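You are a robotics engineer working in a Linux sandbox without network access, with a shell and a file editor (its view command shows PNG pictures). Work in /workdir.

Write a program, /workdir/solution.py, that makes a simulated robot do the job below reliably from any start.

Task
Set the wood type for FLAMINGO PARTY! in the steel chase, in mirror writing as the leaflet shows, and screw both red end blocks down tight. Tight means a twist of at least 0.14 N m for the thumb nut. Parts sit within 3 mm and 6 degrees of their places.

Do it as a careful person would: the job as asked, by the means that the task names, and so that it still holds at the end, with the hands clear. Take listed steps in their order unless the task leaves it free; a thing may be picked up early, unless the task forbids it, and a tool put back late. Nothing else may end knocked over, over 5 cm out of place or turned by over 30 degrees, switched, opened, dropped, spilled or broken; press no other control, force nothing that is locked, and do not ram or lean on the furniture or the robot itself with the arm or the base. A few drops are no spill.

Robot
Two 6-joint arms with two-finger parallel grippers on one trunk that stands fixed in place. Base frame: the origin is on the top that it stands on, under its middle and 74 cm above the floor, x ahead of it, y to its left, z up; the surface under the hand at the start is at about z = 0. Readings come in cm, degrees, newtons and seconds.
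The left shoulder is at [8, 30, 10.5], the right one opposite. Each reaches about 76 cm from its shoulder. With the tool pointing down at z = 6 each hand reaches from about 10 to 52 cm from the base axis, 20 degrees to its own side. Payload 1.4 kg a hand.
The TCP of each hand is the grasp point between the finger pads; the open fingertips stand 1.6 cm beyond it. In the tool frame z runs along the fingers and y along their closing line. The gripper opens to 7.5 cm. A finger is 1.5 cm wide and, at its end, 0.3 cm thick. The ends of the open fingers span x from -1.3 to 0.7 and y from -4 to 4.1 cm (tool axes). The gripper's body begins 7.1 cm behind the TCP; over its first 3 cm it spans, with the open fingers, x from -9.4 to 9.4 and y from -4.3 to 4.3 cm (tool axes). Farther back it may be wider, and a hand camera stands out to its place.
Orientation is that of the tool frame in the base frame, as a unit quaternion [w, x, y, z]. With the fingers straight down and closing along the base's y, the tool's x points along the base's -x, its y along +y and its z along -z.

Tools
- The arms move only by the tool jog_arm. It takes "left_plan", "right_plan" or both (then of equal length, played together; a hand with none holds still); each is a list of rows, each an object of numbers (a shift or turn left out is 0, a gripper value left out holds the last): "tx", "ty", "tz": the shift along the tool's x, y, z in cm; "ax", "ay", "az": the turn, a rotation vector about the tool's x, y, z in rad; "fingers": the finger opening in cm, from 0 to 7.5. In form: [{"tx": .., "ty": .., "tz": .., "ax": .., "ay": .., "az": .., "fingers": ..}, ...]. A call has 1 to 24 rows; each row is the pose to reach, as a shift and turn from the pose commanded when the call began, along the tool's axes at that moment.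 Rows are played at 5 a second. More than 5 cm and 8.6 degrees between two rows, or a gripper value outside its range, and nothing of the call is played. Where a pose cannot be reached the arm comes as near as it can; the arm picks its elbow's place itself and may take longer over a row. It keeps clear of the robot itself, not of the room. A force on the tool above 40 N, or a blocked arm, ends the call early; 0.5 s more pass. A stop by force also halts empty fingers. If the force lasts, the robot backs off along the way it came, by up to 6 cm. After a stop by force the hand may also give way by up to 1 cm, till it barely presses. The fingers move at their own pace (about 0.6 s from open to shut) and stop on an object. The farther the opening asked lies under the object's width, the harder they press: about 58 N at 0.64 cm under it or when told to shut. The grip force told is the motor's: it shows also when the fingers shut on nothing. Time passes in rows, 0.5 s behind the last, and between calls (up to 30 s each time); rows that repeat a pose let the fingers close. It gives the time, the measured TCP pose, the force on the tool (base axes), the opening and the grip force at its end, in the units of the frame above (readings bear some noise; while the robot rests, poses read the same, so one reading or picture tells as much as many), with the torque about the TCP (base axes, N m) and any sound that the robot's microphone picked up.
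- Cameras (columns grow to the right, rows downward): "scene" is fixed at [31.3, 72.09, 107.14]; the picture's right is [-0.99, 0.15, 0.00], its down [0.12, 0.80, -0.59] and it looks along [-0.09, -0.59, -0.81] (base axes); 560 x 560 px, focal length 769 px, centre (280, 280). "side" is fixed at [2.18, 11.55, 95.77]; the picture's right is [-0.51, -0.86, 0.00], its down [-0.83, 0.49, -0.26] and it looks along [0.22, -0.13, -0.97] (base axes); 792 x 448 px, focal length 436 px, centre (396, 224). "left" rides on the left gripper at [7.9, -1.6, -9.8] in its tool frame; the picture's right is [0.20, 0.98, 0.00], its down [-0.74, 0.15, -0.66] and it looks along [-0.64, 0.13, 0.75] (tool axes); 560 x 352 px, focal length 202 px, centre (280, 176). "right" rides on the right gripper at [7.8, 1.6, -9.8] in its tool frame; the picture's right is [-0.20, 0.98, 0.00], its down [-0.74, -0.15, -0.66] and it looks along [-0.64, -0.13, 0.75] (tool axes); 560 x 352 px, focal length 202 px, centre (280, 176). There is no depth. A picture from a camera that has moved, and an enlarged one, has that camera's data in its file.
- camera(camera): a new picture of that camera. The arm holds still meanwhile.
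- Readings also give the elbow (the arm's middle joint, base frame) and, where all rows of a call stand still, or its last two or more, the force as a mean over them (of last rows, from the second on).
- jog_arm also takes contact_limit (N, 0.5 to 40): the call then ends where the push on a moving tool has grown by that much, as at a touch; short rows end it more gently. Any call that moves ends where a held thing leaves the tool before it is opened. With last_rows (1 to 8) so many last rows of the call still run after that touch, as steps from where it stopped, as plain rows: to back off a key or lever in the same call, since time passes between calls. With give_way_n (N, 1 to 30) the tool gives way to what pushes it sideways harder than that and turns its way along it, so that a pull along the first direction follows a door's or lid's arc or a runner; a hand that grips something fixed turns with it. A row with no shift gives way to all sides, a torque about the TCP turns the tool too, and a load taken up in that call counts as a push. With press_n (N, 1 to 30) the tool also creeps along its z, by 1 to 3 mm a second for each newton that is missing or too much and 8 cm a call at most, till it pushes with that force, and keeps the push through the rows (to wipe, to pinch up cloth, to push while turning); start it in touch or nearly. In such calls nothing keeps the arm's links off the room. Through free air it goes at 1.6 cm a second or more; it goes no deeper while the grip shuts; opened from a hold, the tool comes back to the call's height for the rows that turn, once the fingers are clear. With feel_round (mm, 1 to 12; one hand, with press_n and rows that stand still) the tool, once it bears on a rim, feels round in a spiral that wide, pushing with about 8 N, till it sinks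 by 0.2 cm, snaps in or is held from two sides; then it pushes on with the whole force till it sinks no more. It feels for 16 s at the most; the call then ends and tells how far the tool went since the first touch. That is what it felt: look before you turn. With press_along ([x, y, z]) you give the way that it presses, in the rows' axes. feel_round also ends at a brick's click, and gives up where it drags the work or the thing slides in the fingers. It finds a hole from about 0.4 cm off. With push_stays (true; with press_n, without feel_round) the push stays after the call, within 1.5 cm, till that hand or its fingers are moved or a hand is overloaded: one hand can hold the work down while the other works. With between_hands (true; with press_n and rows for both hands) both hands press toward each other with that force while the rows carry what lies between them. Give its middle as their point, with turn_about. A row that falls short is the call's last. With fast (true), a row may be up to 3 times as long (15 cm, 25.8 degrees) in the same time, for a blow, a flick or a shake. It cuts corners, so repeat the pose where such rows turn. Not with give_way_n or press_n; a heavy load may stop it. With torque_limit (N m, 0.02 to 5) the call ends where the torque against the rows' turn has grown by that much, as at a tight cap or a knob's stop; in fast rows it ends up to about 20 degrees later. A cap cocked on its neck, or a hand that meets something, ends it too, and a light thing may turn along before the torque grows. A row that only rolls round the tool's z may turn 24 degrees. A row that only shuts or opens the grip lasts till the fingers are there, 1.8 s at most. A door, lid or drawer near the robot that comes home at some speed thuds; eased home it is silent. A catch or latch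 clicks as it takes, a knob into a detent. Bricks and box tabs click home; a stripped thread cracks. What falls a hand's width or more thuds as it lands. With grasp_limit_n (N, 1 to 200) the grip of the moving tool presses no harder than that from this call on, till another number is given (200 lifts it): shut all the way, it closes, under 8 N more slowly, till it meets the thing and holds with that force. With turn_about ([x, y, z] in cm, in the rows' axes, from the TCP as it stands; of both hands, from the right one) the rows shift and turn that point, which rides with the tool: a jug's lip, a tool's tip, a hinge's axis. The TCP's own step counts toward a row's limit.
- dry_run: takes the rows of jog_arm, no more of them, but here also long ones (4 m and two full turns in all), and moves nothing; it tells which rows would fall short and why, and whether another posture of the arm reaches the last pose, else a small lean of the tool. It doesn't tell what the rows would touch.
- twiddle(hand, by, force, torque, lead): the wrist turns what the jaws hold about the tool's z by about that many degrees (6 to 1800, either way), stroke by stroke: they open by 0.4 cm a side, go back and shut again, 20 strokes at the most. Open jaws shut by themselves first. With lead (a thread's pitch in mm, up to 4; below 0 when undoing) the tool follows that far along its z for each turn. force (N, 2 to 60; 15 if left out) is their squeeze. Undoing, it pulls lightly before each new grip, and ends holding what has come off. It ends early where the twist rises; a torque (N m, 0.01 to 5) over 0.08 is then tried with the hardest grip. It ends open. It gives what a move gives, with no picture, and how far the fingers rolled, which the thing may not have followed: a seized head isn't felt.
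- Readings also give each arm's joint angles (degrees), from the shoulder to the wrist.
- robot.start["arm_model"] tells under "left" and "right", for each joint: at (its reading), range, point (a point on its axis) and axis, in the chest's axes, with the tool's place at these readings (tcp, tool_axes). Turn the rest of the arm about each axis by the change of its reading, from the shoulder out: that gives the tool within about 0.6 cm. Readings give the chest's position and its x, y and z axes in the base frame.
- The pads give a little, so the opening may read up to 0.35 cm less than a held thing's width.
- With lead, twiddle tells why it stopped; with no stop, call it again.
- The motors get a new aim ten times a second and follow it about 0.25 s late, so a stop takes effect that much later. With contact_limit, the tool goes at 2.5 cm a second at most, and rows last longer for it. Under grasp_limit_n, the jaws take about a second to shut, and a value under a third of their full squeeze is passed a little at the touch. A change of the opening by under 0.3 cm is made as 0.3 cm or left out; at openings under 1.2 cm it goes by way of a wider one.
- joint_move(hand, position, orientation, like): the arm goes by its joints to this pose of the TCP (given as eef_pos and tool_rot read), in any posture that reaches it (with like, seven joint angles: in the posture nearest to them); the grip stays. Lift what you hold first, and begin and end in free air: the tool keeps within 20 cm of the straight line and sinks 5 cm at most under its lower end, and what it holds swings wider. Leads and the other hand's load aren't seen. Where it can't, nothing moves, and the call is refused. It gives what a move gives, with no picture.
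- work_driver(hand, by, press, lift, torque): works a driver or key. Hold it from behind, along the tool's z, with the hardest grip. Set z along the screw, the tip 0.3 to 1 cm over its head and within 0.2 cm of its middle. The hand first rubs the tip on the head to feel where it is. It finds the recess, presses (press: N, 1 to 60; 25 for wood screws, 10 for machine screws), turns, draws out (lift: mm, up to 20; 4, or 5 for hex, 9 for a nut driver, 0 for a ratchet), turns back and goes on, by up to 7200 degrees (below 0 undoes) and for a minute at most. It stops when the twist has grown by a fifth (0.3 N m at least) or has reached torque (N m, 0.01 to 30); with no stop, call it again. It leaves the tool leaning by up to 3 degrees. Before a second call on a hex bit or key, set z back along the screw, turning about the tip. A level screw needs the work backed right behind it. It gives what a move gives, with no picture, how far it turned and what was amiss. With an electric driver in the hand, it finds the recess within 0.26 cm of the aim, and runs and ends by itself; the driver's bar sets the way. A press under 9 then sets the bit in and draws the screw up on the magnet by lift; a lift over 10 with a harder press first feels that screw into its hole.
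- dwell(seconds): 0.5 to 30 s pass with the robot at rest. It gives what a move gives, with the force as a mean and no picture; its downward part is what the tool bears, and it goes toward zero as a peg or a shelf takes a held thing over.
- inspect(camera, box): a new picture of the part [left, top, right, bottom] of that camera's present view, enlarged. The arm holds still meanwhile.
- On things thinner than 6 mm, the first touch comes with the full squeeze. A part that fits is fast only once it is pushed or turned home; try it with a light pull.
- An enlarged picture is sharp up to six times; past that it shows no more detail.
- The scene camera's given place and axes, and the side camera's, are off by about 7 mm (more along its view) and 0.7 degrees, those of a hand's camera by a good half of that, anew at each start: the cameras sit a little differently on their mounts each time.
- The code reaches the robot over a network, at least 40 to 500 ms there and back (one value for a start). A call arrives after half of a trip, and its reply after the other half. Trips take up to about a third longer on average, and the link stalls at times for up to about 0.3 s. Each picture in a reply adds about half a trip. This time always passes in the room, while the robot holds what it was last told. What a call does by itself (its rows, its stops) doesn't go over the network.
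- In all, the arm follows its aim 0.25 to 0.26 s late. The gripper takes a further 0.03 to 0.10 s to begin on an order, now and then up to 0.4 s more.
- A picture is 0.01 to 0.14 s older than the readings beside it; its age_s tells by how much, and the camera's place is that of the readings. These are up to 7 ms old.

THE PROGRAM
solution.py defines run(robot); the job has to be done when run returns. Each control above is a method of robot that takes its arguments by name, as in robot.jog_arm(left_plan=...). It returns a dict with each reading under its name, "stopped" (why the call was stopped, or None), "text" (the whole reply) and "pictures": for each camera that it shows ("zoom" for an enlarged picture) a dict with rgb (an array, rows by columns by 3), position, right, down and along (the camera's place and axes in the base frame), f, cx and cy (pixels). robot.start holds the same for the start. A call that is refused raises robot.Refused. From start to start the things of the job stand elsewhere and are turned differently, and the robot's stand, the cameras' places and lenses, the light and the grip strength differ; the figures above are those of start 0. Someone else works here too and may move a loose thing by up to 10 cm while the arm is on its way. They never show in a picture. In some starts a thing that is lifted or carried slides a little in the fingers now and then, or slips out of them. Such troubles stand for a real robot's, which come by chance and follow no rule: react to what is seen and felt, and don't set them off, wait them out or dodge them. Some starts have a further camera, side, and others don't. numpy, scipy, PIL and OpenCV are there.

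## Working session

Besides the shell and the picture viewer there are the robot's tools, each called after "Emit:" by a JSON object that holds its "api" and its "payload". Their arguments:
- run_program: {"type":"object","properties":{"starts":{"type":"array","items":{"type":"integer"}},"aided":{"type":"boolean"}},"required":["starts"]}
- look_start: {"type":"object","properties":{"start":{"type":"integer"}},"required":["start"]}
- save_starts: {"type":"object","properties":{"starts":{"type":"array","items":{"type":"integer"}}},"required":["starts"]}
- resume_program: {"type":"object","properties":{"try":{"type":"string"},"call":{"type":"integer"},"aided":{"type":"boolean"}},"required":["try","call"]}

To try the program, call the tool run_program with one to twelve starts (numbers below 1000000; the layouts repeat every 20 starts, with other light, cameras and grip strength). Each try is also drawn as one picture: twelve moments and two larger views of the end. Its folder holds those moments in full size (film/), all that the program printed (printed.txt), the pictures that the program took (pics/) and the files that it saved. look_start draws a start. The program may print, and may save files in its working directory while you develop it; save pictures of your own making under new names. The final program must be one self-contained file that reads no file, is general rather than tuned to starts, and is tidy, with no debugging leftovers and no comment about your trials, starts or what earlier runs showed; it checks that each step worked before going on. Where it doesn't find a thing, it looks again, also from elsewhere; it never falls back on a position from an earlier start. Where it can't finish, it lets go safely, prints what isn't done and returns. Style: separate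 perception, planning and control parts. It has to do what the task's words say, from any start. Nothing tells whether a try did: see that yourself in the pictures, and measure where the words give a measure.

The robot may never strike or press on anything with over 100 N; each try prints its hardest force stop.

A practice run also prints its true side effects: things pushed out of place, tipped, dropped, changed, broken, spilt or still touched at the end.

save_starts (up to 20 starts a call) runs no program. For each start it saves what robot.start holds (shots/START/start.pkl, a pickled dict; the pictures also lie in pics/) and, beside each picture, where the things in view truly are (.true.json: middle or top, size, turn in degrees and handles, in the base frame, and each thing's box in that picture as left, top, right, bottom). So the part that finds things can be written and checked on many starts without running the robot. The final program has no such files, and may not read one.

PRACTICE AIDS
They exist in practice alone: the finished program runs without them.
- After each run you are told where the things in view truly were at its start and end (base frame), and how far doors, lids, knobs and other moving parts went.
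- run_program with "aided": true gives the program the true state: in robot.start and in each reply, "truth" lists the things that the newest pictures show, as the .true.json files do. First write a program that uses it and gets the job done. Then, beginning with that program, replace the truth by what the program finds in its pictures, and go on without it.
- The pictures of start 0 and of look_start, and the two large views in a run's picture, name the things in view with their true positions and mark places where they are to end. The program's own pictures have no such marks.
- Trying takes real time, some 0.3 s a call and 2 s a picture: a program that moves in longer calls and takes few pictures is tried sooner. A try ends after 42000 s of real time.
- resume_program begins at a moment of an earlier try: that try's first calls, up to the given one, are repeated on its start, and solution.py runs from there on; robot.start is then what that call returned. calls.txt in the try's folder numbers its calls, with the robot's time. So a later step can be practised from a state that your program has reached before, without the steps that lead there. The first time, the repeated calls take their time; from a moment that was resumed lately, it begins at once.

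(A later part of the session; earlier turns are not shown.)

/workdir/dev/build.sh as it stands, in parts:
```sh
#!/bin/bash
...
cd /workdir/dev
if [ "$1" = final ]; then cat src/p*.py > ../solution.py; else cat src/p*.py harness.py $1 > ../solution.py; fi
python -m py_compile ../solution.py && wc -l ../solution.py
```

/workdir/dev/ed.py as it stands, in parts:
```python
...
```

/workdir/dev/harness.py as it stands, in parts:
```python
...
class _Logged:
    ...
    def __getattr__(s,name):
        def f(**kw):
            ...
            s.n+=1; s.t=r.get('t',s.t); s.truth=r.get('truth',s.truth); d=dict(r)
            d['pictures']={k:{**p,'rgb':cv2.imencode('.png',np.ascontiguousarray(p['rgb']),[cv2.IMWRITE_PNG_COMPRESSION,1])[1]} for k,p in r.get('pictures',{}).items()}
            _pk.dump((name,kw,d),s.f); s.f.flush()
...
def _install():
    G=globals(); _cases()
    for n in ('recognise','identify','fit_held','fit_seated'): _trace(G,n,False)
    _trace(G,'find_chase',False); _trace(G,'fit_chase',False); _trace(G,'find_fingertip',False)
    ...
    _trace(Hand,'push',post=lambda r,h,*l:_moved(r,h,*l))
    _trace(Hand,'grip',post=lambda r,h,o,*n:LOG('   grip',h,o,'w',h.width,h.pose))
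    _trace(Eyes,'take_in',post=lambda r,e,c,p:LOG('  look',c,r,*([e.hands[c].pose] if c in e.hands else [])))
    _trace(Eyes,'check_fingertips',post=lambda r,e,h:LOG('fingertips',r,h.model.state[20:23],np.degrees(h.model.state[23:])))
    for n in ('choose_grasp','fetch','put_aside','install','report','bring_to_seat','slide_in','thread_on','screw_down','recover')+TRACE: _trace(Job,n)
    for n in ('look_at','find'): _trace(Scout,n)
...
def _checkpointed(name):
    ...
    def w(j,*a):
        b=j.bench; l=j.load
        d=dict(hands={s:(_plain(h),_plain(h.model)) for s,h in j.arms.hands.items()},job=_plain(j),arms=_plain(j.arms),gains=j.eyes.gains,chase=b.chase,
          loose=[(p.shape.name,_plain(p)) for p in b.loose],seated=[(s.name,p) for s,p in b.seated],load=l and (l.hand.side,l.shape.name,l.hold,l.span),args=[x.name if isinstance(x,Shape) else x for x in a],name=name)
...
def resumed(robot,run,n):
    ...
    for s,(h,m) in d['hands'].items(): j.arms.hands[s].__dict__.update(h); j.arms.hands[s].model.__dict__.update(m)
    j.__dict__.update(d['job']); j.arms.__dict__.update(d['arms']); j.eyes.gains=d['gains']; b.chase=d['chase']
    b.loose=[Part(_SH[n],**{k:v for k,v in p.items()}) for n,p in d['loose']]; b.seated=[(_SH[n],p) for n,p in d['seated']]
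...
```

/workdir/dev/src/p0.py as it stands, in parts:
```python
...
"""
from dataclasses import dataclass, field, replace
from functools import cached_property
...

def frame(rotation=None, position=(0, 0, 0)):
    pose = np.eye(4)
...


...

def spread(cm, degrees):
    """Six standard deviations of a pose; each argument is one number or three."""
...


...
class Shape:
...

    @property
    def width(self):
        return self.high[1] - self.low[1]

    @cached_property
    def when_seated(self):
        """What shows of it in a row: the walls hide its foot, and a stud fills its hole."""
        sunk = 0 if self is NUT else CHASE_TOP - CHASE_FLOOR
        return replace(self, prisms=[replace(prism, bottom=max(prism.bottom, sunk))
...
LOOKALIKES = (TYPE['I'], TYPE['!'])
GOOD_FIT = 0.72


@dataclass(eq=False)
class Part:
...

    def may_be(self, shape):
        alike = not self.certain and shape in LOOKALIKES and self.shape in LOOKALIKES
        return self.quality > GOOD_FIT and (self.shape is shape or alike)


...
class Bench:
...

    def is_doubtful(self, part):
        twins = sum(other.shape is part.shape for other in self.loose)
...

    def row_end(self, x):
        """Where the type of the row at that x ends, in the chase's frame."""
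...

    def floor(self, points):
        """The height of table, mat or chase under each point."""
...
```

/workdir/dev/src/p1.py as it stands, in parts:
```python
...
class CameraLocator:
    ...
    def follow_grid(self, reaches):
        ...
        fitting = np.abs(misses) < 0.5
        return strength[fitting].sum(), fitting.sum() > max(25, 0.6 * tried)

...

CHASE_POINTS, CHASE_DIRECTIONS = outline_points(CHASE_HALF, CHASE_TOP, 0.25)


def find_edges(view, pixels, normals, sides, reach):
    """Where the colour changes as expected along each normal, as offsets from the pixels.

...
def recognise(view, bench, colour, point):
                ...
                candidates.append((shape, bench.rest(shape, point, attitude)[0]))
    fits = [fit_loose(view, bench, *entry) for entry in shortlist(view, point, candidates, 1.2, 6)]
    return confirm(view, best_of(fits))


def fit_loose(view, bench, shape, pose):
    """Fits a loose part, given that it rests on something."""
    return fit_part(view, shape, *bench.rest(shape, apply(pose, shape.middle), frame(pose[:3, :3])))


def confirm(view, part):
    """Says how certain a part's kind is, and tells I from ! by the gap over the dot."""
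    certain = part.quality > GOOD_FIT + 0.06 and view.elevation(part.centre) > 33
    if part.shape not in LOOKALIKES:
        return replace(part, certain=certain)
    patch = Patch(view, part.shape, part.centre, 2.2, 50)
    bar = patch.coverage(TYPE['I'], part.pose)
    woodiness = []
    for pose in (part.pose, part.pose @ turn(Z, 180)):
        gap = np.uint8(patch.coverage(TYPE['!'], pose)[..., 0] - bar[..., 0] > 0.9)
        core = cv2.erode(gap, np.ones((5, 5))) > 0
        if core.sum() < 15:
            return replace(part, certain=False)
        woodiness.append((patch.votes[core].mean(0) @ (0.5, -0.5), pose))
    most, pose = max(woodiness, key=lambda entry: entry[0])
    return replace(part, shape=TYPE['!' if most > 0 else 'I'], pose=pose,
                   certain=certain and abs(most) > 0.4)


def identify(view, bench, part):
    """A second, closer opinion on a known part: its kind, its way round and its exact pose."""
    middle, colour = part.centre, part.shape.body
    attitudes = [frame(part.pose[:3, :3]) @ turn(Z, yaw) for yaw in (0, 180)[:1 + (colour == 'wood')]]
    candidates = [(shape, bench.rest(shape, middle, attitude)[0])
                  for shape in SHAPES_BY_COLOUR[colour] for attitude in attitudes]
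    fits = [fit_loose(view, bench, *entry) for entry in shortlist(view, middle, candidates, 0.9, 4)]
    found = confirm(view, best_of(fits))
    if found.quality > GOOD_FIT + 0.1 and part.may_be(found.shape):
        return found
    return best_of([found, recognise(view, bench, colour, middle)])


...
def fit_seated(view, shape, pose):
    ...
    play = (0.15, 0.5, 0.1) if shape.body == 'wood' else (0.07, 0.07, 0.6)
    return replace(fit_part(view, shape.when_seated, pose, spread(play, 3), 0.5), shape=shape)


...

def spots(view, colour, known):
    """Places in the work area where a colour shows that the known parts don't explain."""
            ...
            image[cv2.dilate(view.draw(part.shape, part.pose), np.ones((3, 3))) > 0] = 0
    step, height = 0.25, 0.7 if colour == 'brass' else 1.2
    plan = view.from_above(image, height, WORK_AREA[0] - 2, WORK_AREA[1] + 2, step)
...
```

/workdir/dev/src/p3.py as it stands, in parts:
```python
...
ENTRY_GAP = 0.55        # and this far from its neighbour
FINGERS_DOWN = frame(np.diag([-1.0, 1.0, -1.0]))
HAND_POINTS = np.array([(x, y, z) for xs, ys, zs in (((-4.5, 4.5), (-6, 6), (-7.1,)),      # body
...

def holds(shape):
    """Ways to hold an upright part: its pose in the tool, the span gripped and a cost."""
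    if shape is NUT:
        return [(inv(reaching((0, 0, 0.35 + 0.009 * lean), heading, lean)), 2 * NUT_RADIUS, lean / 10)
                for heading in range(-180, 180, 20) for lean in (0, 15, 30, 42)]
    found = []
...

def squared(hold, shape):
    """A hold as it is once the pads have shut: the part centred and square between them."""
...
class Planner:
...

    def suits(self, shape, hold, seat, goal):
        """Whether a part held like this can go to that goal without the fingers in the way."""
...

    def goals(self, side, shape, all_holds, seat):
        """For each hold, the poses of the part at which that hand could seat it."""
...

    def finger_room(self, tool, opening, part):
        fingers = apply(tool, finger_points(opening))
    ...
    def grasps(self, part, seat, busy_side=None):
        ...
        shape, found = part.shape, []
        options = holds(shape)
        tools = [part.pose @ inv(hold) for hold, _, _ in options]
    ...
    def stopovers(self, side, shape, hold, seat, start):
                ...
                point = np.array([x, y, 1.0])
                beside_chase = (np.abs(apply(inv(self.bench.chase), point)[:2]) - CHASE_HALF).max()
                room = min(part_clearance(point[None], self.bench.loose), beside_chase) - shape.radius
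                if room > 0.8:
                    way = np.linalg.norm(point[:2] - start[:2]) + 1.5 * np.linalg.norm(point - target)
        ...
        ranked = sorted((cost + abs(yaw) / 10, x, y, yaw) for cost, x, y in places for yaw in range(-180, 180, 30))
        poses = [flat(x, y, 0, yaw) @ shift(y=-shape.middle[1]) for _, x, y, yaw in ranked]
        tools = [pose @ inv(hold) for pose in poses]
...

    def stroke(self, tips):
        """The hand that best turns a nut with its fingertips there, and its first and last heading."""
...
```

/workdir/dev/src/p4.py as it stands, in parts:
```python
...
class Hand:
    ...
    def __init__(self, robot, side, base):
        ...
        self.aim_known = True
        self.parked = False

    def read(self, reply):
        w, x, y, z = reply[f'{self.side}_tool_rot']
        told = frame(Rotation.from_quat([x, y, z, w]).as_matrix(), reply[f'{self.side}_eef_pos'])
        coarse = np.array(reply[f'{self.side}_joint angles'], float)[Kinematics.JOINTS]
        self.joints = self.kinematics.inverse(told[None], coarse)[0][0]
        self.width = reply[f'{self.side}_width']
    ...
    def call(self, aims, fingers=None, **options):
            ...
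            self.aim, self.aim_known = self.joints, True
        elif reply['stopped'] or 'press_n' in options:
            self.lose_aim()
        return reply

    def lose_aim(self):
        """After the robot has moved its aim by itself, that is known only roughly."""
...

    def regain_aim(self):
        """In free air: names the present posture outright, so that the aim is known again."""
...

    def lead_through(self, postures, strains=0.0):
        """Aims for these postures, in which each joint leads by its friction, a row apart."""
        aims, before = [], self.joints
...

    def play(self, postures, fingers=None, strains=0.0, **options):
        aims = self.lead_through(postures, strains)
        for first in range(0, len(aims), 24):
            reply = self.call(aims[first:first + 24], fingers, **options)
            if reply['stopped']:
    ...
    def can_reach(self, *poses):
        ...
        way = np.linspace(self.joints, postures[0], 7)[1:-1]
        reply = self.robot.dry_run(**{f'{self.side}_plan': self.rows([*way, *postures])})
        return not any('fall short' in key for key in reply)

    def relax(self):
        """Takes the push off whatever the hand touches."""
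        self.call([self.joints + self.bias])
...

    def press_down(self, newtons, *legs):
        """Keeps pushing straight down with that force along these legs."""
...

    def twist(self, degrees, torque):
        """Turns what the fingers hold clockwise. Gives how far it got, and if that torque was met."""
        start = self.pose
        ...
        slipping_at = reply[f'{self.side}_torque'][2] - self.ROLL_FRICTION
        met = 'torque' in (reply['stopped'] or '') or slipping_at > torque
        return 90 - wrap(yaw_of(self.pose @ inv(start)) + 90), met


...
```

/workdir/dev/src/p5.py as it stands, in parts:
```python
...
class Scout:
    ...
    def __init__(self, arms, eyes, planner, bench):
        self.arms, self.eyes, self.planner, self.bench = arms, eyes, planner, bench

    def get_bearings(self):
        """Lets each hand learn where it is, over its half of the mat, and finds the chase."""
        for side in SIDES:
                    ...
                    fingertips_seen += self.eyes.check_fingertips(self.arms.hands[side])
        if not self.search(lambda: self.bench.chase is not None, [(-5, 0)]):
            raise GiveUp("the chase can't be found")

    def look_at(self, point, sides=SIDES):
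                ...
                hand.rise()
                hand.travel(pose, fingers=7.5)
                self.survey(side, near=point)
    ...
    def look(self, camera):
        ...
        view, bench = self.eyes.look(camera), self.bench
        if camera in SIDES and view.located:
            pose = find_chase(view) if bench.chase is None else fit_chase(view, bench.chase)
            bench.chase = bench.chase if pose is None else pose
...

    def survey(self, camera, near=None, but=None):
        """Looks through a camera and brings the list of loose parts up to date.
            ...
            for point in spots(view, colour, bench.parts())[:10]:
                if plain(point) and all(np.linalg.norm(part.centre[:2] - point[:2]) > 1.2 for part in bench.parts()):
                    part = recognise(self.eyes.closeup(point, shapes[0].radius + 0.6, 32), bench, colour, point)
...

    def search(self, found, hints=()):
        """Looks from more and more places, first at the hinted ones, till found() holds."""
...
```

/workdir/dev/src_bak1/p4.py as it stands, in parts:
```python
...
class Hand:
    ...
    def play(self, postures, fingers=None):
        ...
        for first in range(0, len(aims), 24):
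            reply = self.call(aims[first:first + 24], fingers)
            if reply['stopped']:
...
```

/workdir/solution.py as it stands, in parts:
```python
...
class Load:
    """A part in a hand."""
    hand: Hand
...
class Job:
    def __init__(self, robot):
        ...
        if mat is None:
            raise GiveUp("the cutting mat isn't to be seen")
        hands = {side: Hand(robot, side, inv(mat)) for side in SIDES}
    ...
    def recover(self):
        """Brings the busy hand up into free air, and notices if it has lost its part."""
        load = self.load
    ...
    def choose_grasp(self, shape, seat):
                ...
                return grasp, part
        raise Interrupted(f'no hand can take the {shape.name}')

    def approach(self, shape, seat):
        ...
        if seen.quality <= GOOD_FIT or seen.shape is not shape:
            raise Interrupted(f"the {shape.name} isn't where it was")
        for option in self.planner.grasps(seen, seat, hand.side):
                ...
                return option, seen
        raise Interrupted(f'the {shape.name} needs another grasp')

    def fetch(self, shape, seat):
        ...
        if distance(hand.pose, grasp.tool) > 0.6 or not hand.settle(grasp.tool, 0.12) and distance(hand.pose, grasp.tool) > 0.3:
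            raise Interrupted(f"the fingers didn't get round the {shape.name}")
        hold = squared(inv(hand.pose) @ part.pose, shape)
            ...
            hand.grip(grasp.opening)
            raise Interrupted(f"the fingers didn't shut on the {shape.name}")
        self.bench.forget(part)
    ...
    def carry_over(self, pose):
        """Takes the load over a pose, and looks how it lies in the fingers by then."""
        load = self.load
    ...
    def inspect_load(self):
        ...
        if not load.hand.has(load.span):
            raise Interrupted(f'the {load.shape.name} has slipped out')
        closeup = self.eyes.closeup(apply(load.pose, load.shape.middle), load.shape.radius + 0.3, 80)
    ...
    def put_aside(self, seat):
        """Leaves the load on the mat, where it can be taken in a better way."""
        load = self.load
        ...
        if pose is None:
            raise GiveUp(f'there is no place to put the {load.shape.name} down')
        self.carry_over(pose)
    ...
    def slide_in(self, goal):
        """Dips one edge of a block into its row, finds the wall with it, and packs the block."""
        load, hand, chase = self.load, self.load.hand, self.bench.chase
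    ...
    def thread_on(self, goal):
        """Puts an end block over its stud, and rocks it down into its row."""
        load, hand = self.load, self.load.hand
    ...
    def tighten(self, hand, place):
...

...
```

```bash
cd /workdir/dev; python - <<'E'
from ed import *
# ---- p0
sub('p0','''    def may_be(self, shape):
        alike = not self.certain and shape in LOOKALIKES and self.shape in LOOKALIKES
        return self.quality > GOOD_FIT and (self.shape is shape or alike)
''','''    @property
    def is_upright(self):
        return tilt_of(self.pose) < 45

    def may_be(self, shape):
        alike = shape in LOOKALIKES and self.shape in LOOKALIKES if self.is_upright else shape.body == self.shape.body
        return self.quality > GOOD_FIT and (self.shape is shape or alike and not self.certain)
''')
sub('p0','''    def is_doubtful(self''','''    def missing(self, colour, point):
        """The kinds of that colour that aren't all accounted for, leaving what is at a point aside."""
        known = [part.shape for part in self.loose
                 if part.quality > GOOD_FIT and np.linalg.norm(part.centre[:2] - point[:2]) > 1.5]
        return [shape for shape in SHAPES_BY_COLOUR[colour] if known.count(shape) < self.wanted(shape)]

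    def is_doubtful(self''')
sub('p0','''    def floor(self, points):''','''    def beside_chase(self, point):
        """How far a point lies outside the chase's outline."""
        if self.chase is None:
            return np.inf
        return (np.abs(apply(inv(self.chase), point)[:2]) - CHASE_HALF).max()

    def floor(self, points):''')
sub('p0','''def frame(rotation=None''','''def frame(rotation=None''')
sub('p0','''def spread(cm''','''def nearest_face(pose):
    """The quarter turn that lays a box on the face that is lowest in this pose."""
    quarters = [turn(X, 90 * k) for k in range(4)] + [turn(Y, 90), turn(Y, -90)]
    return max(quarters, key=lambda quarter: pose[2, :3] @ quarter[2, :3])


def spread(cm''')
# ---- p1
sub('p1',"fitting.sum() > max(25, 0.6 * tried)","fitting.sum() > max(25, (0.48 if self.doubt < 0.25 else 0.6) * tried)")
sub('p1','''    fits = [fit_loose(view, bench, *entry) for entry in shortlist(view, point, candidates, 1.2, 6)]
    return confirm(view, best_of(fits))
''','''    fits = [fit_loose(view, bench, *entry) for entry in shortlist(view, point, candidates, 1.2, 6)]
    part = confirm(view, best_of(fits))
    missing = bench.missing(colour, point)
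    if part.quality < GOOD_FIT + 0.1 and 0 < len(missing) <= 3:
        return best_of([part, recognise_fallen(view, bench, missing, point)])
    return part


def recognise_fallen(view, bench, shapes, point):
    """A part of one of these kinds in any attitude, also where it lies on the chase or its type."""
    on_ray = [view.on_plane(view.project(point), z) for z in (1.0, 2.0, 3.7)]
    middles = [on_ray[0]] if bench.beside_chase(on_ray[1]) > 1 else [on_ray[1]]
    if any(np.linalg.norm(part.centre[:2] - on_ray[2][:2]) < 2 for part in bench.fixed()):
        middles.append(on_ray[2])
    fits = []
    for middle in middles:
        candidates = [(shape, shift(*middle) @ attitude @ shift(*-shape.middle))
                      for shape in shapes for attitude in ALL_ATTITUDES]
        fits += [fit_fallen(view, bench, *entry) for entry in shortlist(view, middle, candidates, 1.2, 10)]
    fits += [fit_fallen(view, bench, part.shape, part.pose) for part in sorted(fits, key=merit)[-4:]]
    return best_of(fits)


def fit_fallen(view, bench, shape, pose):
    """Fits a part that may lean on anything. On the chase, some of it is likely to be hidden."""
    part = fit_part(view, shape, pose, spread(0.7, 15), 0.45)
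    pose = part.pose
    if shape is NUT:
        axis = pose[:3, 2] * np.sign(pose[2, 2])
        level = unit(np.cross(Z, axis))
        pose = frame(np.c_[level, np.cross(axis, level), axis], part.centre) @ shift(*-shape.middle)
    if bench.beside_chase(part.centre) < 0.5:
        return Part(shape, pose, min(part.quality + 0.15, 0.9), part.evidence, certain=False)
    face = nearest_face(pose)
    attitude = turn(Z, yaw_of(pose @ inv(face))) @ face
    height = apply(bench.rest(shape, part.centre, attitude)[0], shape.middle)[2]
    middle = view.on_plane(view.project(part.centre), height)
    resting = fit_part(view, shape, *bench.rest(shape, middle, attitude))
    return replace(resting if resting.quality > part.quality - 0.06 else replace(part, pose=pose), certain=False)
''')
sub('p1','''def find_edges(''','''def find_edges(''')
sub('p1','''CHASE_POINTS, CHASE_DIRECTIONS = outline_points(CHASE_HALF, CHASE_TOP, 0.25)
''','''CHASE_POINTS, CHASE_DIRECTIONS = outline_points(CHASE_HALF, CHASE_TOP, 0.25)
ALL_ATTITUDES = [turn(Z, yaw) @ turn(X, tilt) @ turn(Z, spin)
                 for tilt, spins in ((0, 1), (30, 8), (60, 12), (90, 12), (120, 12), (150, 8), (180, 1))
                 for spin in np.arange(spins) * 360 / spins for yaw in range(0, 360, 18)]
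''')
sub('p1','''    middle, colour = part.centre, part.shape.body
''','''    middle, colour = part.centre, part.shape.body
    if not part.is_upright or bench.beside_chase(middle) < 0.5:
        return best_of([fit_fallen(view, bench, part.shape, part.pose), recognise(view, bench, colour, middle)])
''')
sub('p1','''    return replace(fit_part(view, shape.when_seated, pose, spread(play, 3), 0.5), shape=shape)
''','''    part = fit_part(view, shape.when_seated, pose, spread(play, 3), 0.5)
    if shape.body == 'wood':    # its neighbours hide its body: only the face counts
        part = judge(view, replace(shape, prisms=shape.prisms[1:]), part.pose)
    return replace(part, shape=shape)
''')
between('p1',"def spots(","    step, height",'''def explained(view, colour, parts):
    """The pixels that those of these parts take up which have that colour."""
    mask = np.zeros(view.size[::-1], np.uint8)
    for part in parts:
        if part.shape.body == colour and view.shows(part.centre, -part.shape.radius):
            mask |= view.draw(part.shape, part.pose)
    return cv2.dilate(mask, np.ones((3, 3))) > 0


def is_new(view, part, known):
    """False where a part that was made out is mostly just one of the known ones again."""
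    covered = view.draw(part.shape, part.pose) > 0
    return explained(view, part.shape.body, known)[covered].sum() < 0.6 * covered.sum()


def spots(view, colour, known):
    """Places in the work area where a colour shows that the known parts don't explain."""
    image = view.colours[colour].copy()
    if colour == 'wood':
        image += view.colours['ink'] * ramp(cv2.blur(image, (7, 7)), 0.15, 0.4)
    image[explained(view, colour, known)] = 0
''')
# ---- p3
between('p3',"def holds(shape):","    if shape is NUT:",'''def holds(part):
    """Ways to hold a part: its pose in the tool, the span gripped and a cost."""
    return upright_holds(part.shape) if part.is_upright else righting_holds(part.shape, nearest_face(part.pose))


def upright_holds(shape):
''')
sub('p3','''def squared(hold, shape):''','''def righting_holds(shape, face):
    """Holds of a part that lies on that face; the more it can be righted in one, the cheaper."""
    corners = apply(face, shape.corners)
    middle = apply(face, np.r_[shape.middle[:2], shape.prisms[0].top / 2])
    found = []
    for heading in (0, 90, 180, -90):
        for lean in (LEANS[0], -12, 0, 15, 30, LEANS[1]):
            for depth in (0.3, -0.2):
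                tips = np.r_[middle[:2], max(middle[2] - depth, corners[:, 2].min() + 0.3 + 0.009 * abs(lean))]
                hold = inv(reaching(tips, heading, lean)) @ face
                if abs(hold[1, 2]) < 0.5:
                    left_over = max(tilt_of(levelled(hold)) - 15, 0)
                    found.append((hold, np.ptp(apply(hold, shape.corners)[:, 1]), left_over / 4 - 2 * depth))
    return found


def levelled(hold):
    """The attitude nearest to upright that the hand can give a held part."""
    lean = np.clip(np.degrees(np.arctan2(-hold[0, 2], -hold[2, 2])), *LEANS)
    attitude = frame((reaching((0, 0, 0), 0, lean) @ hold)[:3, :3])
    return turn(Z, -yaw_of(attitude)) @ attitude


def squared(hold, shape):''')
sub('p3','''FINGERS_DOWN =''','''LEANS = (-25, 45)       # how far the hand can lean towards its camera, and away from it
FINGERS_DOWN =''')
sub('p3',"for lean in (0, 15, 30, 42)]","for lean in (0, 15, 30, 42)]")
between('p3',"    def suits(self","    def goals(self",'''    def suits(self, shape, hold, seat, goal, slack=0.0):
        """Whether a part held like this can go to that goal without the fingers in the way."""
        hold = hold @ inv(goal) @ self.bench.chase @ seat
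        tool = inv(hold)
        if shape is NUT:
            return tilt_of(tool @ FINGERS_DOWN) < 32 + 20 * slack
        lowest = apply(tool, SHUT_ON_TYPE)[:, 2].min()
        return (abs(tool[0, 1]) > 0.99 and tilt_of(tool @ FINGERS_DOWN) < 50 and overhang(shape, hold) < 0.1 + slack
                and CHASE_TOP - CHASE_FLOOR - 0.05 < lowest < shape.high[2] - 0.45 + slack / 2)

''')
between('p3',"    def goals(self","    def finger_room",'''    def goals(self, side, shape, all_holds, seat, slack=0.0):
        """For each hold, the poses of the part at which that hand could seat it."""
        found, seats = [[] for _ in all_holds], self.seats(shape, seat)
        trials = [(i, goal) for i, hold in enumerate(all_holds) for goal in seats
                  if self.suits(shape, hold, seat, goal, slack)]
        ways = []
        for i, goal in trials:
            tool = goal @ inv(all_holds[i])
            tilt = turn(self.bench.chase[:3, 1], -ENTRY_TILT * (shape.body == 'wood'), goal[:3, 3])
            ways.append([lifted(tool, shape, all_holds[i]), shift(z=1.2) @ tilt @ tool, tool])
        for (i, goal), works in zip(trials, self.feasible(side, ways).all(1) if ways else []):
            if works:
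                found[i].append(goal)
        return found

    def goal(self, side, shape, hold, seat):
        """The best pose at which that hand can seat a held part, or None."""
        return min(self.goals(side, shape, [hold], seat, HOLD_SLACK)[0], default=None,
                   key=lambda goal: self.awkwardness(side, goal @ inv(hold)))

''')
sub('p3',"LEANS = (-25","HOLD_SLACK = 0.25       # how much worse than planned a hold may turn out\nLEANS = (-25")
sub('p3',"options = holds(shape)","options = holds(part)")
sub('p3',"""                beside_chase = (np.abs(apply(inv(self.bench.chase), point)[:2]) - CHASE_HALF).max()
                room = min(part_clearance(point[None], self.bench.loose), beside_chase) - shape.radius
""","""                room = min(part_clearance(point[None], self.bench.loose), self.bench.beside_chase(point)) - shape.radius
""")
between('p3',"        poses = [flat(x, y, 0, yaw) @ shift(y=-shape.middle[1])","    def stroke(",'''        attitude = levelled(hold)
        resting = attitude @ shift(*-shape.middle)
        resting = shift(z=-apply(resting, shape.corners)[:, 2].min()) @ resting
        poses = [flat(x, y, 0, yaw) @ resting for _, x, y, yaw in ranked]
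        tools = [pose @ inv(hold) for pose in poses]
        works = self.feasible(side, [(tool, lifted(tool, shape, hold)) for tool in tools]).all(1)
        poses = [pose for pose, ok in zip(poses, works) if ok]
        for pose in poses[:20] + poses[20::max(1, len(poses) // 25)] if tilt_of(attitude) < 45 else []:
            if any(grasp.direct for grasp in self.grasps(self.bench.fallen(shape, pose), seat)[:1]):
                yield pose
        yield from poses

''')
s=open('src/p0.py').read().rstrip('\n')+'''

    def fallen(self, shape, pose):
        """The part as it will lie after it was let go at that pose."""
        face = nearest_face(pose)
        attitude = turn(Z, yaw_of(pose @ inv(face))) @ face
        return Part(shape, self.rest(shape, apply(pose, shape.middle), attitude)[0], certain=tilt_of(pose) < 10)


'''
open('src/p0.py','w').write(s)
sub('p1','''    face = nearest_face(pose)
    attitude = turn(Z, yaw_of(pose @ inv(face))) @ face
    height = apply(bench.rest(shape, part.centre, attitude)[0], shape.middle)[2]
    middle = view.on_plane(view.project(part.centre), height)
    resting = fit_part(view, shape, *bench.rest(shape, middle, attitude))
''','''    lying = bench.fallen(shape, pose)
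    middle = view.on_plane(view.project(part.centre), lying.centre[2])
    resting = fit_loose(view, bench, shape, shift(*(middle - lying.centre)) @ lying.pose)
''')
# ---- p4
sub('p4','''        self.parked = False
        reply = self.robot.jog_arm(**{f'{self.side}_plan': self.rows(aims, fingers)}, **options)
''','''        self.parked = False
        try:
            reply = self.robot.jog_arm(**{f'{self.side}_plan': self.rows(aims, fingers)}, **options)
        except self.robot.Refused as refusal:
            raise Interrupted(f'a move of the {self.side} arm was refused: {refusal}') from refusal
        self.is_shut = self.is_shut if fingers is None else fingers == 0
''')
sub('p4',"        self.parked = False\n\n    def read","        self.parked = self.is_shut = False\n\n    def read")
sub('p4',"elif reply['stopped'] or 'press_n' in options:\n            self.lose_aim()","elif reply['stopped']:      # the robot has moved its aim by itself\n            self.aim, self.aim_known = self.joints + self.bias, False")
between('p4',"    def lose_aim(self):","    def regain_aim","")
between('p4',"    def press_down(self","    def twist(","")
sub('p4',"strains=0.0, **options):\n        aims = self.lead","strains=0.0):\n        aims = self.lead")
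sub('p4',"self.call(aims[first:first + 24], fingers, **options)","self.call(aims[first:first + 24], fingers)")
sub('p4',"""        reply = self.robot.dry_run(**{f'{self.side}_plan': self.rows([*way, *postures])})
""","""        try:
            reply = self.robot.dry_run(**{f'{self.side}_plan': self.rows([*way, *postures])})
        except self.robot.Refused:
            return False
""")
# ---- p5
sub('p5',"self.bench = arms, eyes, planner, bench\n","self.bench = arms, eyes, planner, bench\n        self.chase_lost = True\n        self.chase_seen = False     # in the last view\n")
sub('p5','''        if not self.search(lambda: self.bench.chase is not None, [(-5, 0)]):
            raise GiveUp("the chase can't be found")
''','''        if self.chase_lost:
            self.look_for_chase()

    def look_for_chase(self):
        self.chase_lost = True
        if not self.search(lambda: not self.chase_lost, [(0, 0)]):
            raise GiveUp("the chase can't be found")
''')
sub('p5',"hand.travel(pose, fingers=7.5)","hand.travel(pose, fingers=None if hand.is_shut else 7.5)")
between('p5',"        if camera in SIDES and view.located:\n            pose = find_chase","    def survey(",'''        pose = None
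        if camera in SIDES and view.located:
            pose = find_chase(view) if self.chase_lost else fit_chase(view, bench.chase)
        self.chase_seen = pose is not None
        if self.chase_seen:
            bench.chase, self.chase_lost = pose, False
        return view

''')
between('p5',"                if plain(point) and all(","    def search(",'''                if plain(point) and all(np.linalg.norm(part.centre[:2] - point[:2]) > 1.2 for part in bench.loose):
                    closeup = self.eyes.closeup(point, shapes[0].radius + 0.6, 32)
                    part = recognise(closeup, bench, colour, point)
                    if part.quality > 0.45 and is_new(closeup, part, bench.fixed()):
                        bench.note(part)

''')
E
cat > src/p6.py <<'E'
# ======================================================================================
# The job
# ======================================================================================

NUT_TORQUE = 0.2        # N m; well over the 0.14 that count as tight
RETRY_STEPS = ((0, 0, 0), (0, 0.1, 0), (0.12, 0, 2), (-0.12, 0, -2))    # across and along the row, turn


@dataclass
class Load:
    """A part in a hand."""
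    hand: Hand
    shape: Shape
    hold: np.ndarray    # its pose in the tool
    span: float

    @property
    def pose(self):
        return self.hand.pose @ self.hold

    def tool_for(self, pose):
        return pose @ inv(self.hold)

    def above(self, pose):
        return lifted(self.tool_for(pose), self.shape, self.hold)


class Job:
    def __init__(self, robot):
        pictures = robot.start['pictures']
        mat = find_mat(pictures.values())
        if mat is None:
            mat = find_mat(robot.camera(camera=name)['pictures'][name] for name in pictures)
        if mat is None:
            raise GiveUp("the cutting mat isn't to be seen")
        hands = {side: Hand(robot, side, inv(mat)) for side in SIDES}
        self.bench = Bench()
        self.planner = Planner(self.bench, {side: hand.model for side, hand in hands.items()})
        self.arms = Arms(hands, self.planner)
        self.eyes = Eyes(robot, hands, inv(mat))
        self.scout = Scout(self.arms, self.eyes, self.planner, self.bench)
        self.load = None
        self.last_seen = None   # where the part in question was last
        self.left_at = None     # the place in the chase at which it was let go

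    def run(self):
        self.persist(self.scout.get_bearings)
        for shape, seat in seats_in_order()[len(self.bench.seated):]:
            self.persist(self.install, shape, seat)
        self.persist(self.arms.park)

    def persist(self, step, *arguments):
        """Starts a step anew for as long as there is hope for it."""
        for attempt in range(16):
            try:
                if attempt:
                    self.recover()
                return step(*arguments)
            except Interrupted as reason:
                trouble = reason
        raise GiveUp(trouble)

    def recover(self):
        """Brings the busy hand up into free air, and notices if it has lost its part."""
        load = self.load
        if load is not None:
            load.hand.grip(0)
            if not load.hand.has(load.span):
                self.last_seen, self.load = load.pose[:3, 3], None
        if self.arms.busy_side is not None:
            hand = self.arms.hands[self.arms.busy_side]
            if self.load is None and hand.is_shut:
                hand.grip(hand.width + 0.9)
            hand.rise()

    def withdraw(self):
        """Lets go of the load and takes both hands away, as far as that can be done."""
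        with suppress(Interrupted, GiveUp):
            self.recover()
            if self.load is not None:
                self.put_aside(np.eye(4))
        with suppress(Interrupted):
            if self.load is not None:
                self.set_down(self.bench.fallen(self.load.shape, self.load.pose).pose)
            self.arms.park()

    def install(self, shape, seat):
        if self.load is not None:
            self.put_aside(seat)
        if self.left_at is None:
            self.fetch(shape, seat)
            if self.load.shape is not shape:
                raise Interrupted(f'the {self.load.shape.name} is in the way')
            self.bring_to_seat(seat)
        if shape is NUT:
            self.tighten()
        part = self.check_seat(shape)
        stand_off = apply(inv(self.bench.chase @ seat), part.pose[:3, 3])[1]
        self.bench.book(shape, shift(y=max(stand_off, 0)) @ self.left_at)
        self.last_seen = self.left_at = None

    # ---- fetching ----

    def choose_grasp(self, shape, seat):
        """The best grasp of a part of that kind or, failing that, of one that is in its way."""
        wanted = self.bench.of_kind(shape)
        beside = [part for part in self.bench.loose if part.quality > GOOD_FIT and part not in wanted
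                  and any(distance(part.pose, other.pose) < 5 for other in wanted)]
        for parts in (wanted, beside):
            options = [(grasp.cost + 2 * (part.shape is not shape) + (not part.certain), grasp, part)
                       for part in parts for grasp in self.planner.grasps(part, seat, self.arms.busy_side)]
            for _, grasp, part in sorted(options, key=lambda option: option[0])[:25]:
                if self.arms.use(grasp.side).can_reach(grasp.hover, grasp.tool):
                    return grasp, part
        for part in wanted:
            self.last_seen = part.centre
            self.bench.forget(part)
        raise Interrupted(f'no hand can take the {shape.name}')

    def approach(self, shape, seat):
        """Takes a hand over the part to fetch. Gives the grasp, and the part as seen from there."""
        self.scout.find(shape, self.last_seen)
        grasp, part = self.choose_grasp(shape, seat)
        if not part.may_be(shape):
            shape = part.shape
        hand = self.arms.use(grasp.side)
        hand.rise()
        hand.travel(grasp.hover, fingers=max(grasp.opening, 4.5))
        self.last_seen = part.centre
        self.scout.survey(hand.side, but=part)
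        closeup = self.eyes.closeup(part.centre, shape.radius + 0.8, 60)
        seen = identify(closeup, self.bench, part)
        self.bench.forget(part)
        if seen.quality <= GOOD_FIT or not is_new(closeup, seen, self.bench.fixed()):
            raise Interrupted(f"the {shape.name} isn't where it was")
        self.bench.note(seen)
        if seen.shape is not shape and seen.is_upright:
            raise Interrupted(f'the {seen.shape.name} was taken for the {shape.name}')
        for option in self.planner.grasps(seen, seat, hand.side):
            if (option.side == hand.side and option.cost < grasp.cost + 2
                    and distance(option.tool, grasp.tool) < 2 and angle_between(option.tool, grasp.tool) < 15):
                return option, seen
        raise Interrupted(f'the {shape.name} needs another grasp')

    def fetch(self, shape, seat):
        grasp, part = self.approach(shape, seat)
        hand, shape = self.arms.hands[grasp.side], part.shape
        top = apply(part.pose, shape.corners)[:, 2].max()
        above = shift(z=top + 0.6 - apply(grasp.tool, Z * FINGER_REACH)[2]) @ grasp.tool
        hand.glide((above, 3), fingers=grasp.opening)
        hand.settle(above, 0.25, tries=2)
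        hand.glide((grasp.tool, 3))
        if distance(hand.pose, grasp.tool) < 0.6:
            hand.settle(grasp.tool, 0.12)
        if distance(hand.pose, grasp.tool) > 0.35:
            raise Interrupted(f"the fingers didn't get round the {shape.name}")
        hold = squared(inv(hand.pose) @ part.pose, shape)
        hand.grip(0)
        if not hand.has(grasp.span):
            raise Interrupted(f"the fingers didn't shut on the {shape.name}")
        self.bench.forget(part)
        self.load = Load(hand, shape, hold, grasp.span)
        hand.glide((shift(z=1) @ hand.pose, 2), (grasp.hover, 2))

    def carry_over(self, pose):
        """Takes the load over a pose, and looks how it lies in the fingers by then."""
        load = self.load
        load.hand.travel(load.above(pose))
        self.inspect_load()

    def inspect_load(self):
        load = self.load
        self.scout.look(load.hand.side)
        if not load.hand.has(load.span):
            raise Interrupted(f'the {load.shape.name} has slipped out')
        closeup = self.eyes.closeup(apply(load.pose, load.shape.middle), load.shape.radius + 0.3, 80)
        part = fit_held(closeup, load.hand.pose, load.shape, load.hold)
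        if part.quality > 0.45:
            load.hold = inv(load.hand.pose) @ part.pose

    def let_go(self, gap):
        load = self.load
        load.hand.relax()
        load.hand.grip(load.span + 2 * gap)
        self.last_seen, self.load = load.pose[:3, 3], None
        load.hand.rise()

    def put_aside(self, seat):
        """Leaves the load on the mat, where it can be taken in a better way."""
        load = self.load
        hand = self.arms.use(load.hand.side)
        places = self.planner.stopovers(hand.side, load.shape, load.hold, seat, load.pose[:3, 3])
        pose = next((pose for pose in islice(places, 40)
                     if hand.can_reach(load.above(pose), load.tool_for(pose))), None)
        if pose is None:
            raise GiveUp(f'there is no place to put the {load.shape.name} down')
        self.carry_over(pose)
        self.set_down(pose)

    def set_down(self, pose):
        load = self.load
        tool = load.tool_for(pose)
        load.hand.glide((shift(z=0.7) @ tool, 3), (shift(z=-0.2) @ tool, 3))
        self.bench.note(self.bench.fallen(load.shape, pose))
        self.let_go(0.7)

    # ---- seating ----

    def bring_to_seat(self, seat):
        """Puts the load in its place in the chase and lets go."""
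        load = self.load
        hand, shape = load.hand, load.shape
        insert = {NUT: self.start_nut, END_BLOCK: self.thread_on}.get(shape, self.slide_in)
        for across, along, angle in RETRY_STEPS:
            goal = self.planner.goal(hand.side, shape, load.hold, seat)
            if goal is None or not self.arms.use(hand.side).can_reach(load.above(goal), load.tool_for(goal)):
                break
            place = inv(self.bench.chase) @ goal
            self.carry_over(goal)
            if self.eyes.wide.located and not self.scout.chase_seen:
                self.scout.look_for_chase()
            elif self.planner.suits(shape, load.hold, seat, self.bench.chase @ place, HOLD_SLACK):
                if insert(shift(across, along) @ place @ turn(Z, angle)):
                    self.left_at = place
                    return self.let_go(0.45)
                hand.rise()
        raise Interrupted(f"the {shape.name} doesn't go into its place as it is held")

    def is_down(self):
        return self.load.pose[2, 3] < CHASE_FLOOR + 0.35

    def slide_in(self, place):
        """Dips one edge of a block into its row, finds the wall with it, and packs the block."""
        load, hand, chase = self.load, self.load.hand, self.bench.chase
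        across, along, up = chase[:3, :3].T
        x, y, z = place[:3, 3]
        entry = shift(y=max(self.bench.row_end(x) + load.shape.width / 2 - y, 0) + ENTRY_GAP) @ place
        tilted = turn(Y, -ENTRY_TILT, entry[:3, 3] - X * TYPE_LENGTH / 2) @ entry

        def dipped(short, depth):
            """The tool's pose with that edge so short of the wall, and so far below the wall's top."""
            return load.tool_for(chase @ shift(short, 0, CHASE_TOP - z - depth) @ tilted)

        hand.glide((dipped(0.38, -1.5), 3), (dipped(0.38, -0.5), 2))
        hand.settle(dipped(0.38, -0.5), 0.15)
        level, home = load.tool_for(chase @ entry), load.tool_for(chase @ place)
        hand.push((dipped(0.38, 0.35), 3, -0.3 * up),
                  (dipped(0.12, 0.4), 3, -0.5 * up - 3 * across),
                  (dipped(0, 0.45), 4, -0.5 * up - 3.5 * across),
                  (level, 5, -2 * up - 2.5 * across),
                  (level, 2, -2 * up))
        if not self.is_down():
            return False
        hand.push((level, 1, -up), (home, 3, -up - along), (home, 3, -up - 3 * along))
        return True

    def onto_stud(self, place):
        """Lowers the load's hole onto the stud. Each miss is seen, and made up for in the next go."""
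        load, hand = self.load, self.load.hand
        for _ in range(3):
            tool = load.tool_for(self.bench.chase @ shift(z=STUD_TOP - place[2, 3]) @ place)
            hand.glide((shift(z=0.4) @ tool, 3))
            hand.settle(shift(z=0.4) @ tool, 0.12)
            hand.glide((shift(z=-0.2) @ tool, 3), (shift(z=-0.85) @ tool, 3))
            hand.relax()
            self.inspect_load()
            if load.pose[2, 3] < STUD_TOP - 0.25:
                return True
            hand.glide((shift(z=0.4) @ hand.pose, 1))
        return False

    def thread_on(self, place):
        """Puts an end block over its stud, and rocks it down into its row."""
        load, hand = self.load, self.load.hand
        if not self.onto_stud(shift(y=0.05) @ place):
            return False
        for angle in (0, 2.5, 5):
            hand.push(*[(load.tool_for(self.bench.chase @ place @ turn(Z, share * angle)), rows, -2.5 * Z)
                        for share, rows in ((0, 4), (1, 3), (-1, 6), (0, 3))[:4 if angle else 2]])
            if self.is_down():
                return True
        return False

    def start_nut(self, place):
        return self.onto_stud(place)

    def tighten(self):
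        """Screws the nut that sits on its stud down, till two strokes in a row meet the torque."""
        seated = self.left_at[2, 3]
        height, stops = NUT_START, 0
        for count in range(40):
            if count % 4 == 0 or stops:
                height = self.check_seat(NUT, height - seated).pose[2, 3]
                if stops >= 2 and height < seated + 0.2:
                    return
                tips = np.r_[apply(self.bench.chase, self.left_at[:3, 3])[:2], max(height + 0.25, seated + 0.4)]
                stroke = self.planner.stroke(tips)
                if stroke is None:
                    raise GiveUp('no hand can turn a thumb nut')
            side, first, last = stroke
            hand, tool = self.arms.use(side), reaching(tips, first)
            hand.travel(shift(z=1.2) @ tool, fingers=NUT_OPENING)
            hand.glide((tool, 3))
            hand.settle(tool, 0.15)
            hand.grip(0)
            if hand.has(2 * NUT_RADIUS):
                stops = stops + 1 if hand.twist(40 if stops else first - last, NUT_TORQUE) else 0
            hand.grip(NUT_OPENING)
            hand.rise(tool[2, 3] + 1.2)
        raise GiveUp("a thumb nut doesn't come tight")

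    def check_seat(self, shape, rise=0.0):
        """The part that was left in the chase, as seen there; if in doubt, from a second place."""
        highest = NUT_START + 0.25 if shape is NUT else CHASE_FLOOR + 0.4
        for second_look in (False, True):
            if second_look:
                self.scout.look_at(apply(self.bench.chase, self.left_at[:3, 3]))
            else:
                self.scout.look(self.arms.busy_side)
            pose = self.bench.chase @ shift(z=rise) @ self.left_at
            part = fit_seated(self.eyes.closeup(apply(pose, shape.middle), shape.radius + 0.4, 70), shape, pose)
            if part.quality > SEATED_FIT[shape.body] and part.pose[2, 3] < highest and tilt_of(part.pose) < 8:
                return part
        self.left_at = None
        raise Interrupted(f"the {shape.name} isn't in its place")


def run(robot):
    job = None
    try:
        job = Job(robot)
        job.run()
    except GiveUp as reason:
        done = len(job.bench.seated) if job else 0
        print(f'Stopped: {reason}.')
        print('Not in place or not tight:', ', '.join(shape.name for shape, _ in seats_in_order()[done:]) or 'none')
        if job:
            job.withdraw()
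E
python - <<'E'
from ed import *
sub('p0',"from dataclasses","from contextlib import suppress\nfrom dataclasses")
sub('p0',"GOOD_FIT = 0.72\n","GOOD_FIT = 0.72\nSEATED_FIT = {'wood': 0.55, 'red': 0.3, 'brass': 0.5}   # lower, as a seated part is partly hidden\n")
sub('p0','''    def row_end(self''','''    def book(self, shape, place):
        """Counts a part as seated at that place in the chase."""
        centre = apply(self.chase @ place, shape.middle)
        self.loose = [part for part in self.loose if np.linalg.norm(part.centre - centre) > 2]
        self.seated.append((shape, place))

    def row_end(self''')
sub('p4','''Gives how far it got, and if that torque was met."""''','''True if that torque was met."""''')
sub('p4',"""        met = 'torque' in (reply['stopped'] or '') or slipping_at > torque
        return 90 - wrap(yaw_of(self.pose @ inv(start)) + 90), met
""","""        return 'torque' in (reply['stopped'] or '') or slipping_at > torque
""")
s=open('harness.py').read()
s=s.replace("('choose_grasp','fetch','put_aside','install','report','bring_to_seat','slide_in','thread_on','screw_down','recover')","('choose_grasp','fetch','put_aside','install','bring_to_seat','slide_in','thread_on','onto_stud','check_seat','recover','withdraw')")
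s=s.replace("    _trace(Hand,'grip'","    _trace(Hand,'twist',post=lambda r,h,d,t:LOG('   twist',h,d,r,h.width,h.pose))\n    _trace(Hand,'grip'")
s=s.replace("for n in ('recognise','identify','fit_held','fit_seated'): _trace(G,n,False)","for n in ('recognise','recognise_fallen','identify','fit_held','fit_seated'): _trace(G,n,False)")
s=s.replace("job=_plain(j),","job=_plain(j),scout=_plain(j.scout),").replace("j.__dict__.update(d['job']);","j.__dict__.update(d['job']); j.scout.__dict__.update(d.get('scout',{'chase_lost':False}));")
open('harness.py','w').write(s)
E
cat > t32.py <<'E'
from lib import *
for lean in (-25,0,20,45):
    hold=inv(reaching((0,0,1),-90,lean)); print(lean,tilt_of(levelled(hold)),end='; ')
for sh in (TYPE['M'],TYPE['I'],END_BLOCK,NUT):
  for f in (turn(X,90),turn(Y,90),turn(X,180)):
    H=righting_holds(sh,f)
    if H: b=min(H,key=lambda h:h[2]); print(sh.name,len(H),'span %.2f cost %.1f left %.0f'%(b[1],b[2],tilt_of(levelled(b[0]))))
R=Run('013_start18'); 
for name,n,v,A,r in R.get('fit_seated'):
    if n==978:
        b=Bench(flat(-5.02,0.17),[],seats_in_order()[:18]); t=time.time()
        for pt in spots(v,'brass',b.parts()):
            p=recognise(v,b,'brass',pt); print(pt,show(p),p.centre,time.time()-t,is_new(v,p,b.fixed()))
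E
python t32.py
```

```text
-25 0.0; 0 0.0; 20 1.2074182697257333e-06; 45 0.0; M 24 span 2.60 cost 0.6 left 20
M 24 span 2.07 cost 0.6 left 20
M 48 span 2.07 cost 23.1 left 110
I 24 span 2.60 cost 0.6 left 20
I 24 span 1.21 cost 0.6 left 20
I 48 span 1.21 cost 23.1 left 110
end block 24 span 2.60 cost 0.6 left 20
end block 24 span 4.50 cost 0.6 left 20
end block 48 span 4.50 cost 23.1 left 110
thumb nut 24 span 1.90 cost 0.6 left 20
thumb nut 24 span 1.90 cost 0.6 left 20
thumb nut 48 span 1.90 cost 23.1 left 110
[-1.25  7.75  0.7 ] thumb nut q0.90 e2.0 [-1.73  7.11  2.13] yaw -141.9 tilt 89.4 [-2.03  7.5   2.13] 3.9513673782348633 True
```

```bash
cd /workdir/dev; python - <<'E'
from ed import *
sub('p1',"level = unit(np.cross(Z, axis))","level = unit(np.cross(Z + 1e-3 * X, axis))")
E
cat > summ.py <<'E'
# short summary of a run's trace: troubles
import sys,re,glob
for pat in sys.argv[1:]:
  for d in sorted(glob.glob(f'/workdir/runs/{pat}*')):
    L=open(d+'/trace.txt').read().split('\n'); out=[]; taps=0; prev=''
    for l in L:
        n=l.split(' ')[0]
        if 'RAISED' in l or 'REFUSED' in l: out.append(n+' '+re.sub(r'.*(RAISED|REFUSED) ','',l)[:100].replace('Interrupted','').replace('the ',''))
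        elif 'Error' in l or 'DROP' in l: out.append(l[:100])
        elif 'put_aside' in l: out.append(n+' aside')
        elif ' slide_in' in l and 'False' in l: out.append(n+' slide-fail')
        elif ' thread_on' in l and 'False' in l: out.append(n+' thread-fail')
        elif ' onto_stud' in l: out.append(f'taps{taps-1}'+('' if 'True' in l else '-fail')); taps=0
        elif 'CKPT bring' in l: taps=0
        elif 'fit_held' in l: taps+=1
        elif 'recognise_fallen' in l: out.append('f')
        elif ' look_at' in l and int(n[1:])>50: out.append('@')
        elif re.match(r'#\d+ t\d+   ! ',l) and 'dry_run' not in l and 'torque' not in l and 'None {}' not in l: out.append(n+' '+l.split('!')[1][:100])
        elif ' install ' in l: out.append('['+l.split()[3][:2]+']')
    print(d.split('/')[-1],' '.join(out).replace('] [',','),'\n')
E
./build.sh e0.py
```

```text
2300 ../solution.py
```

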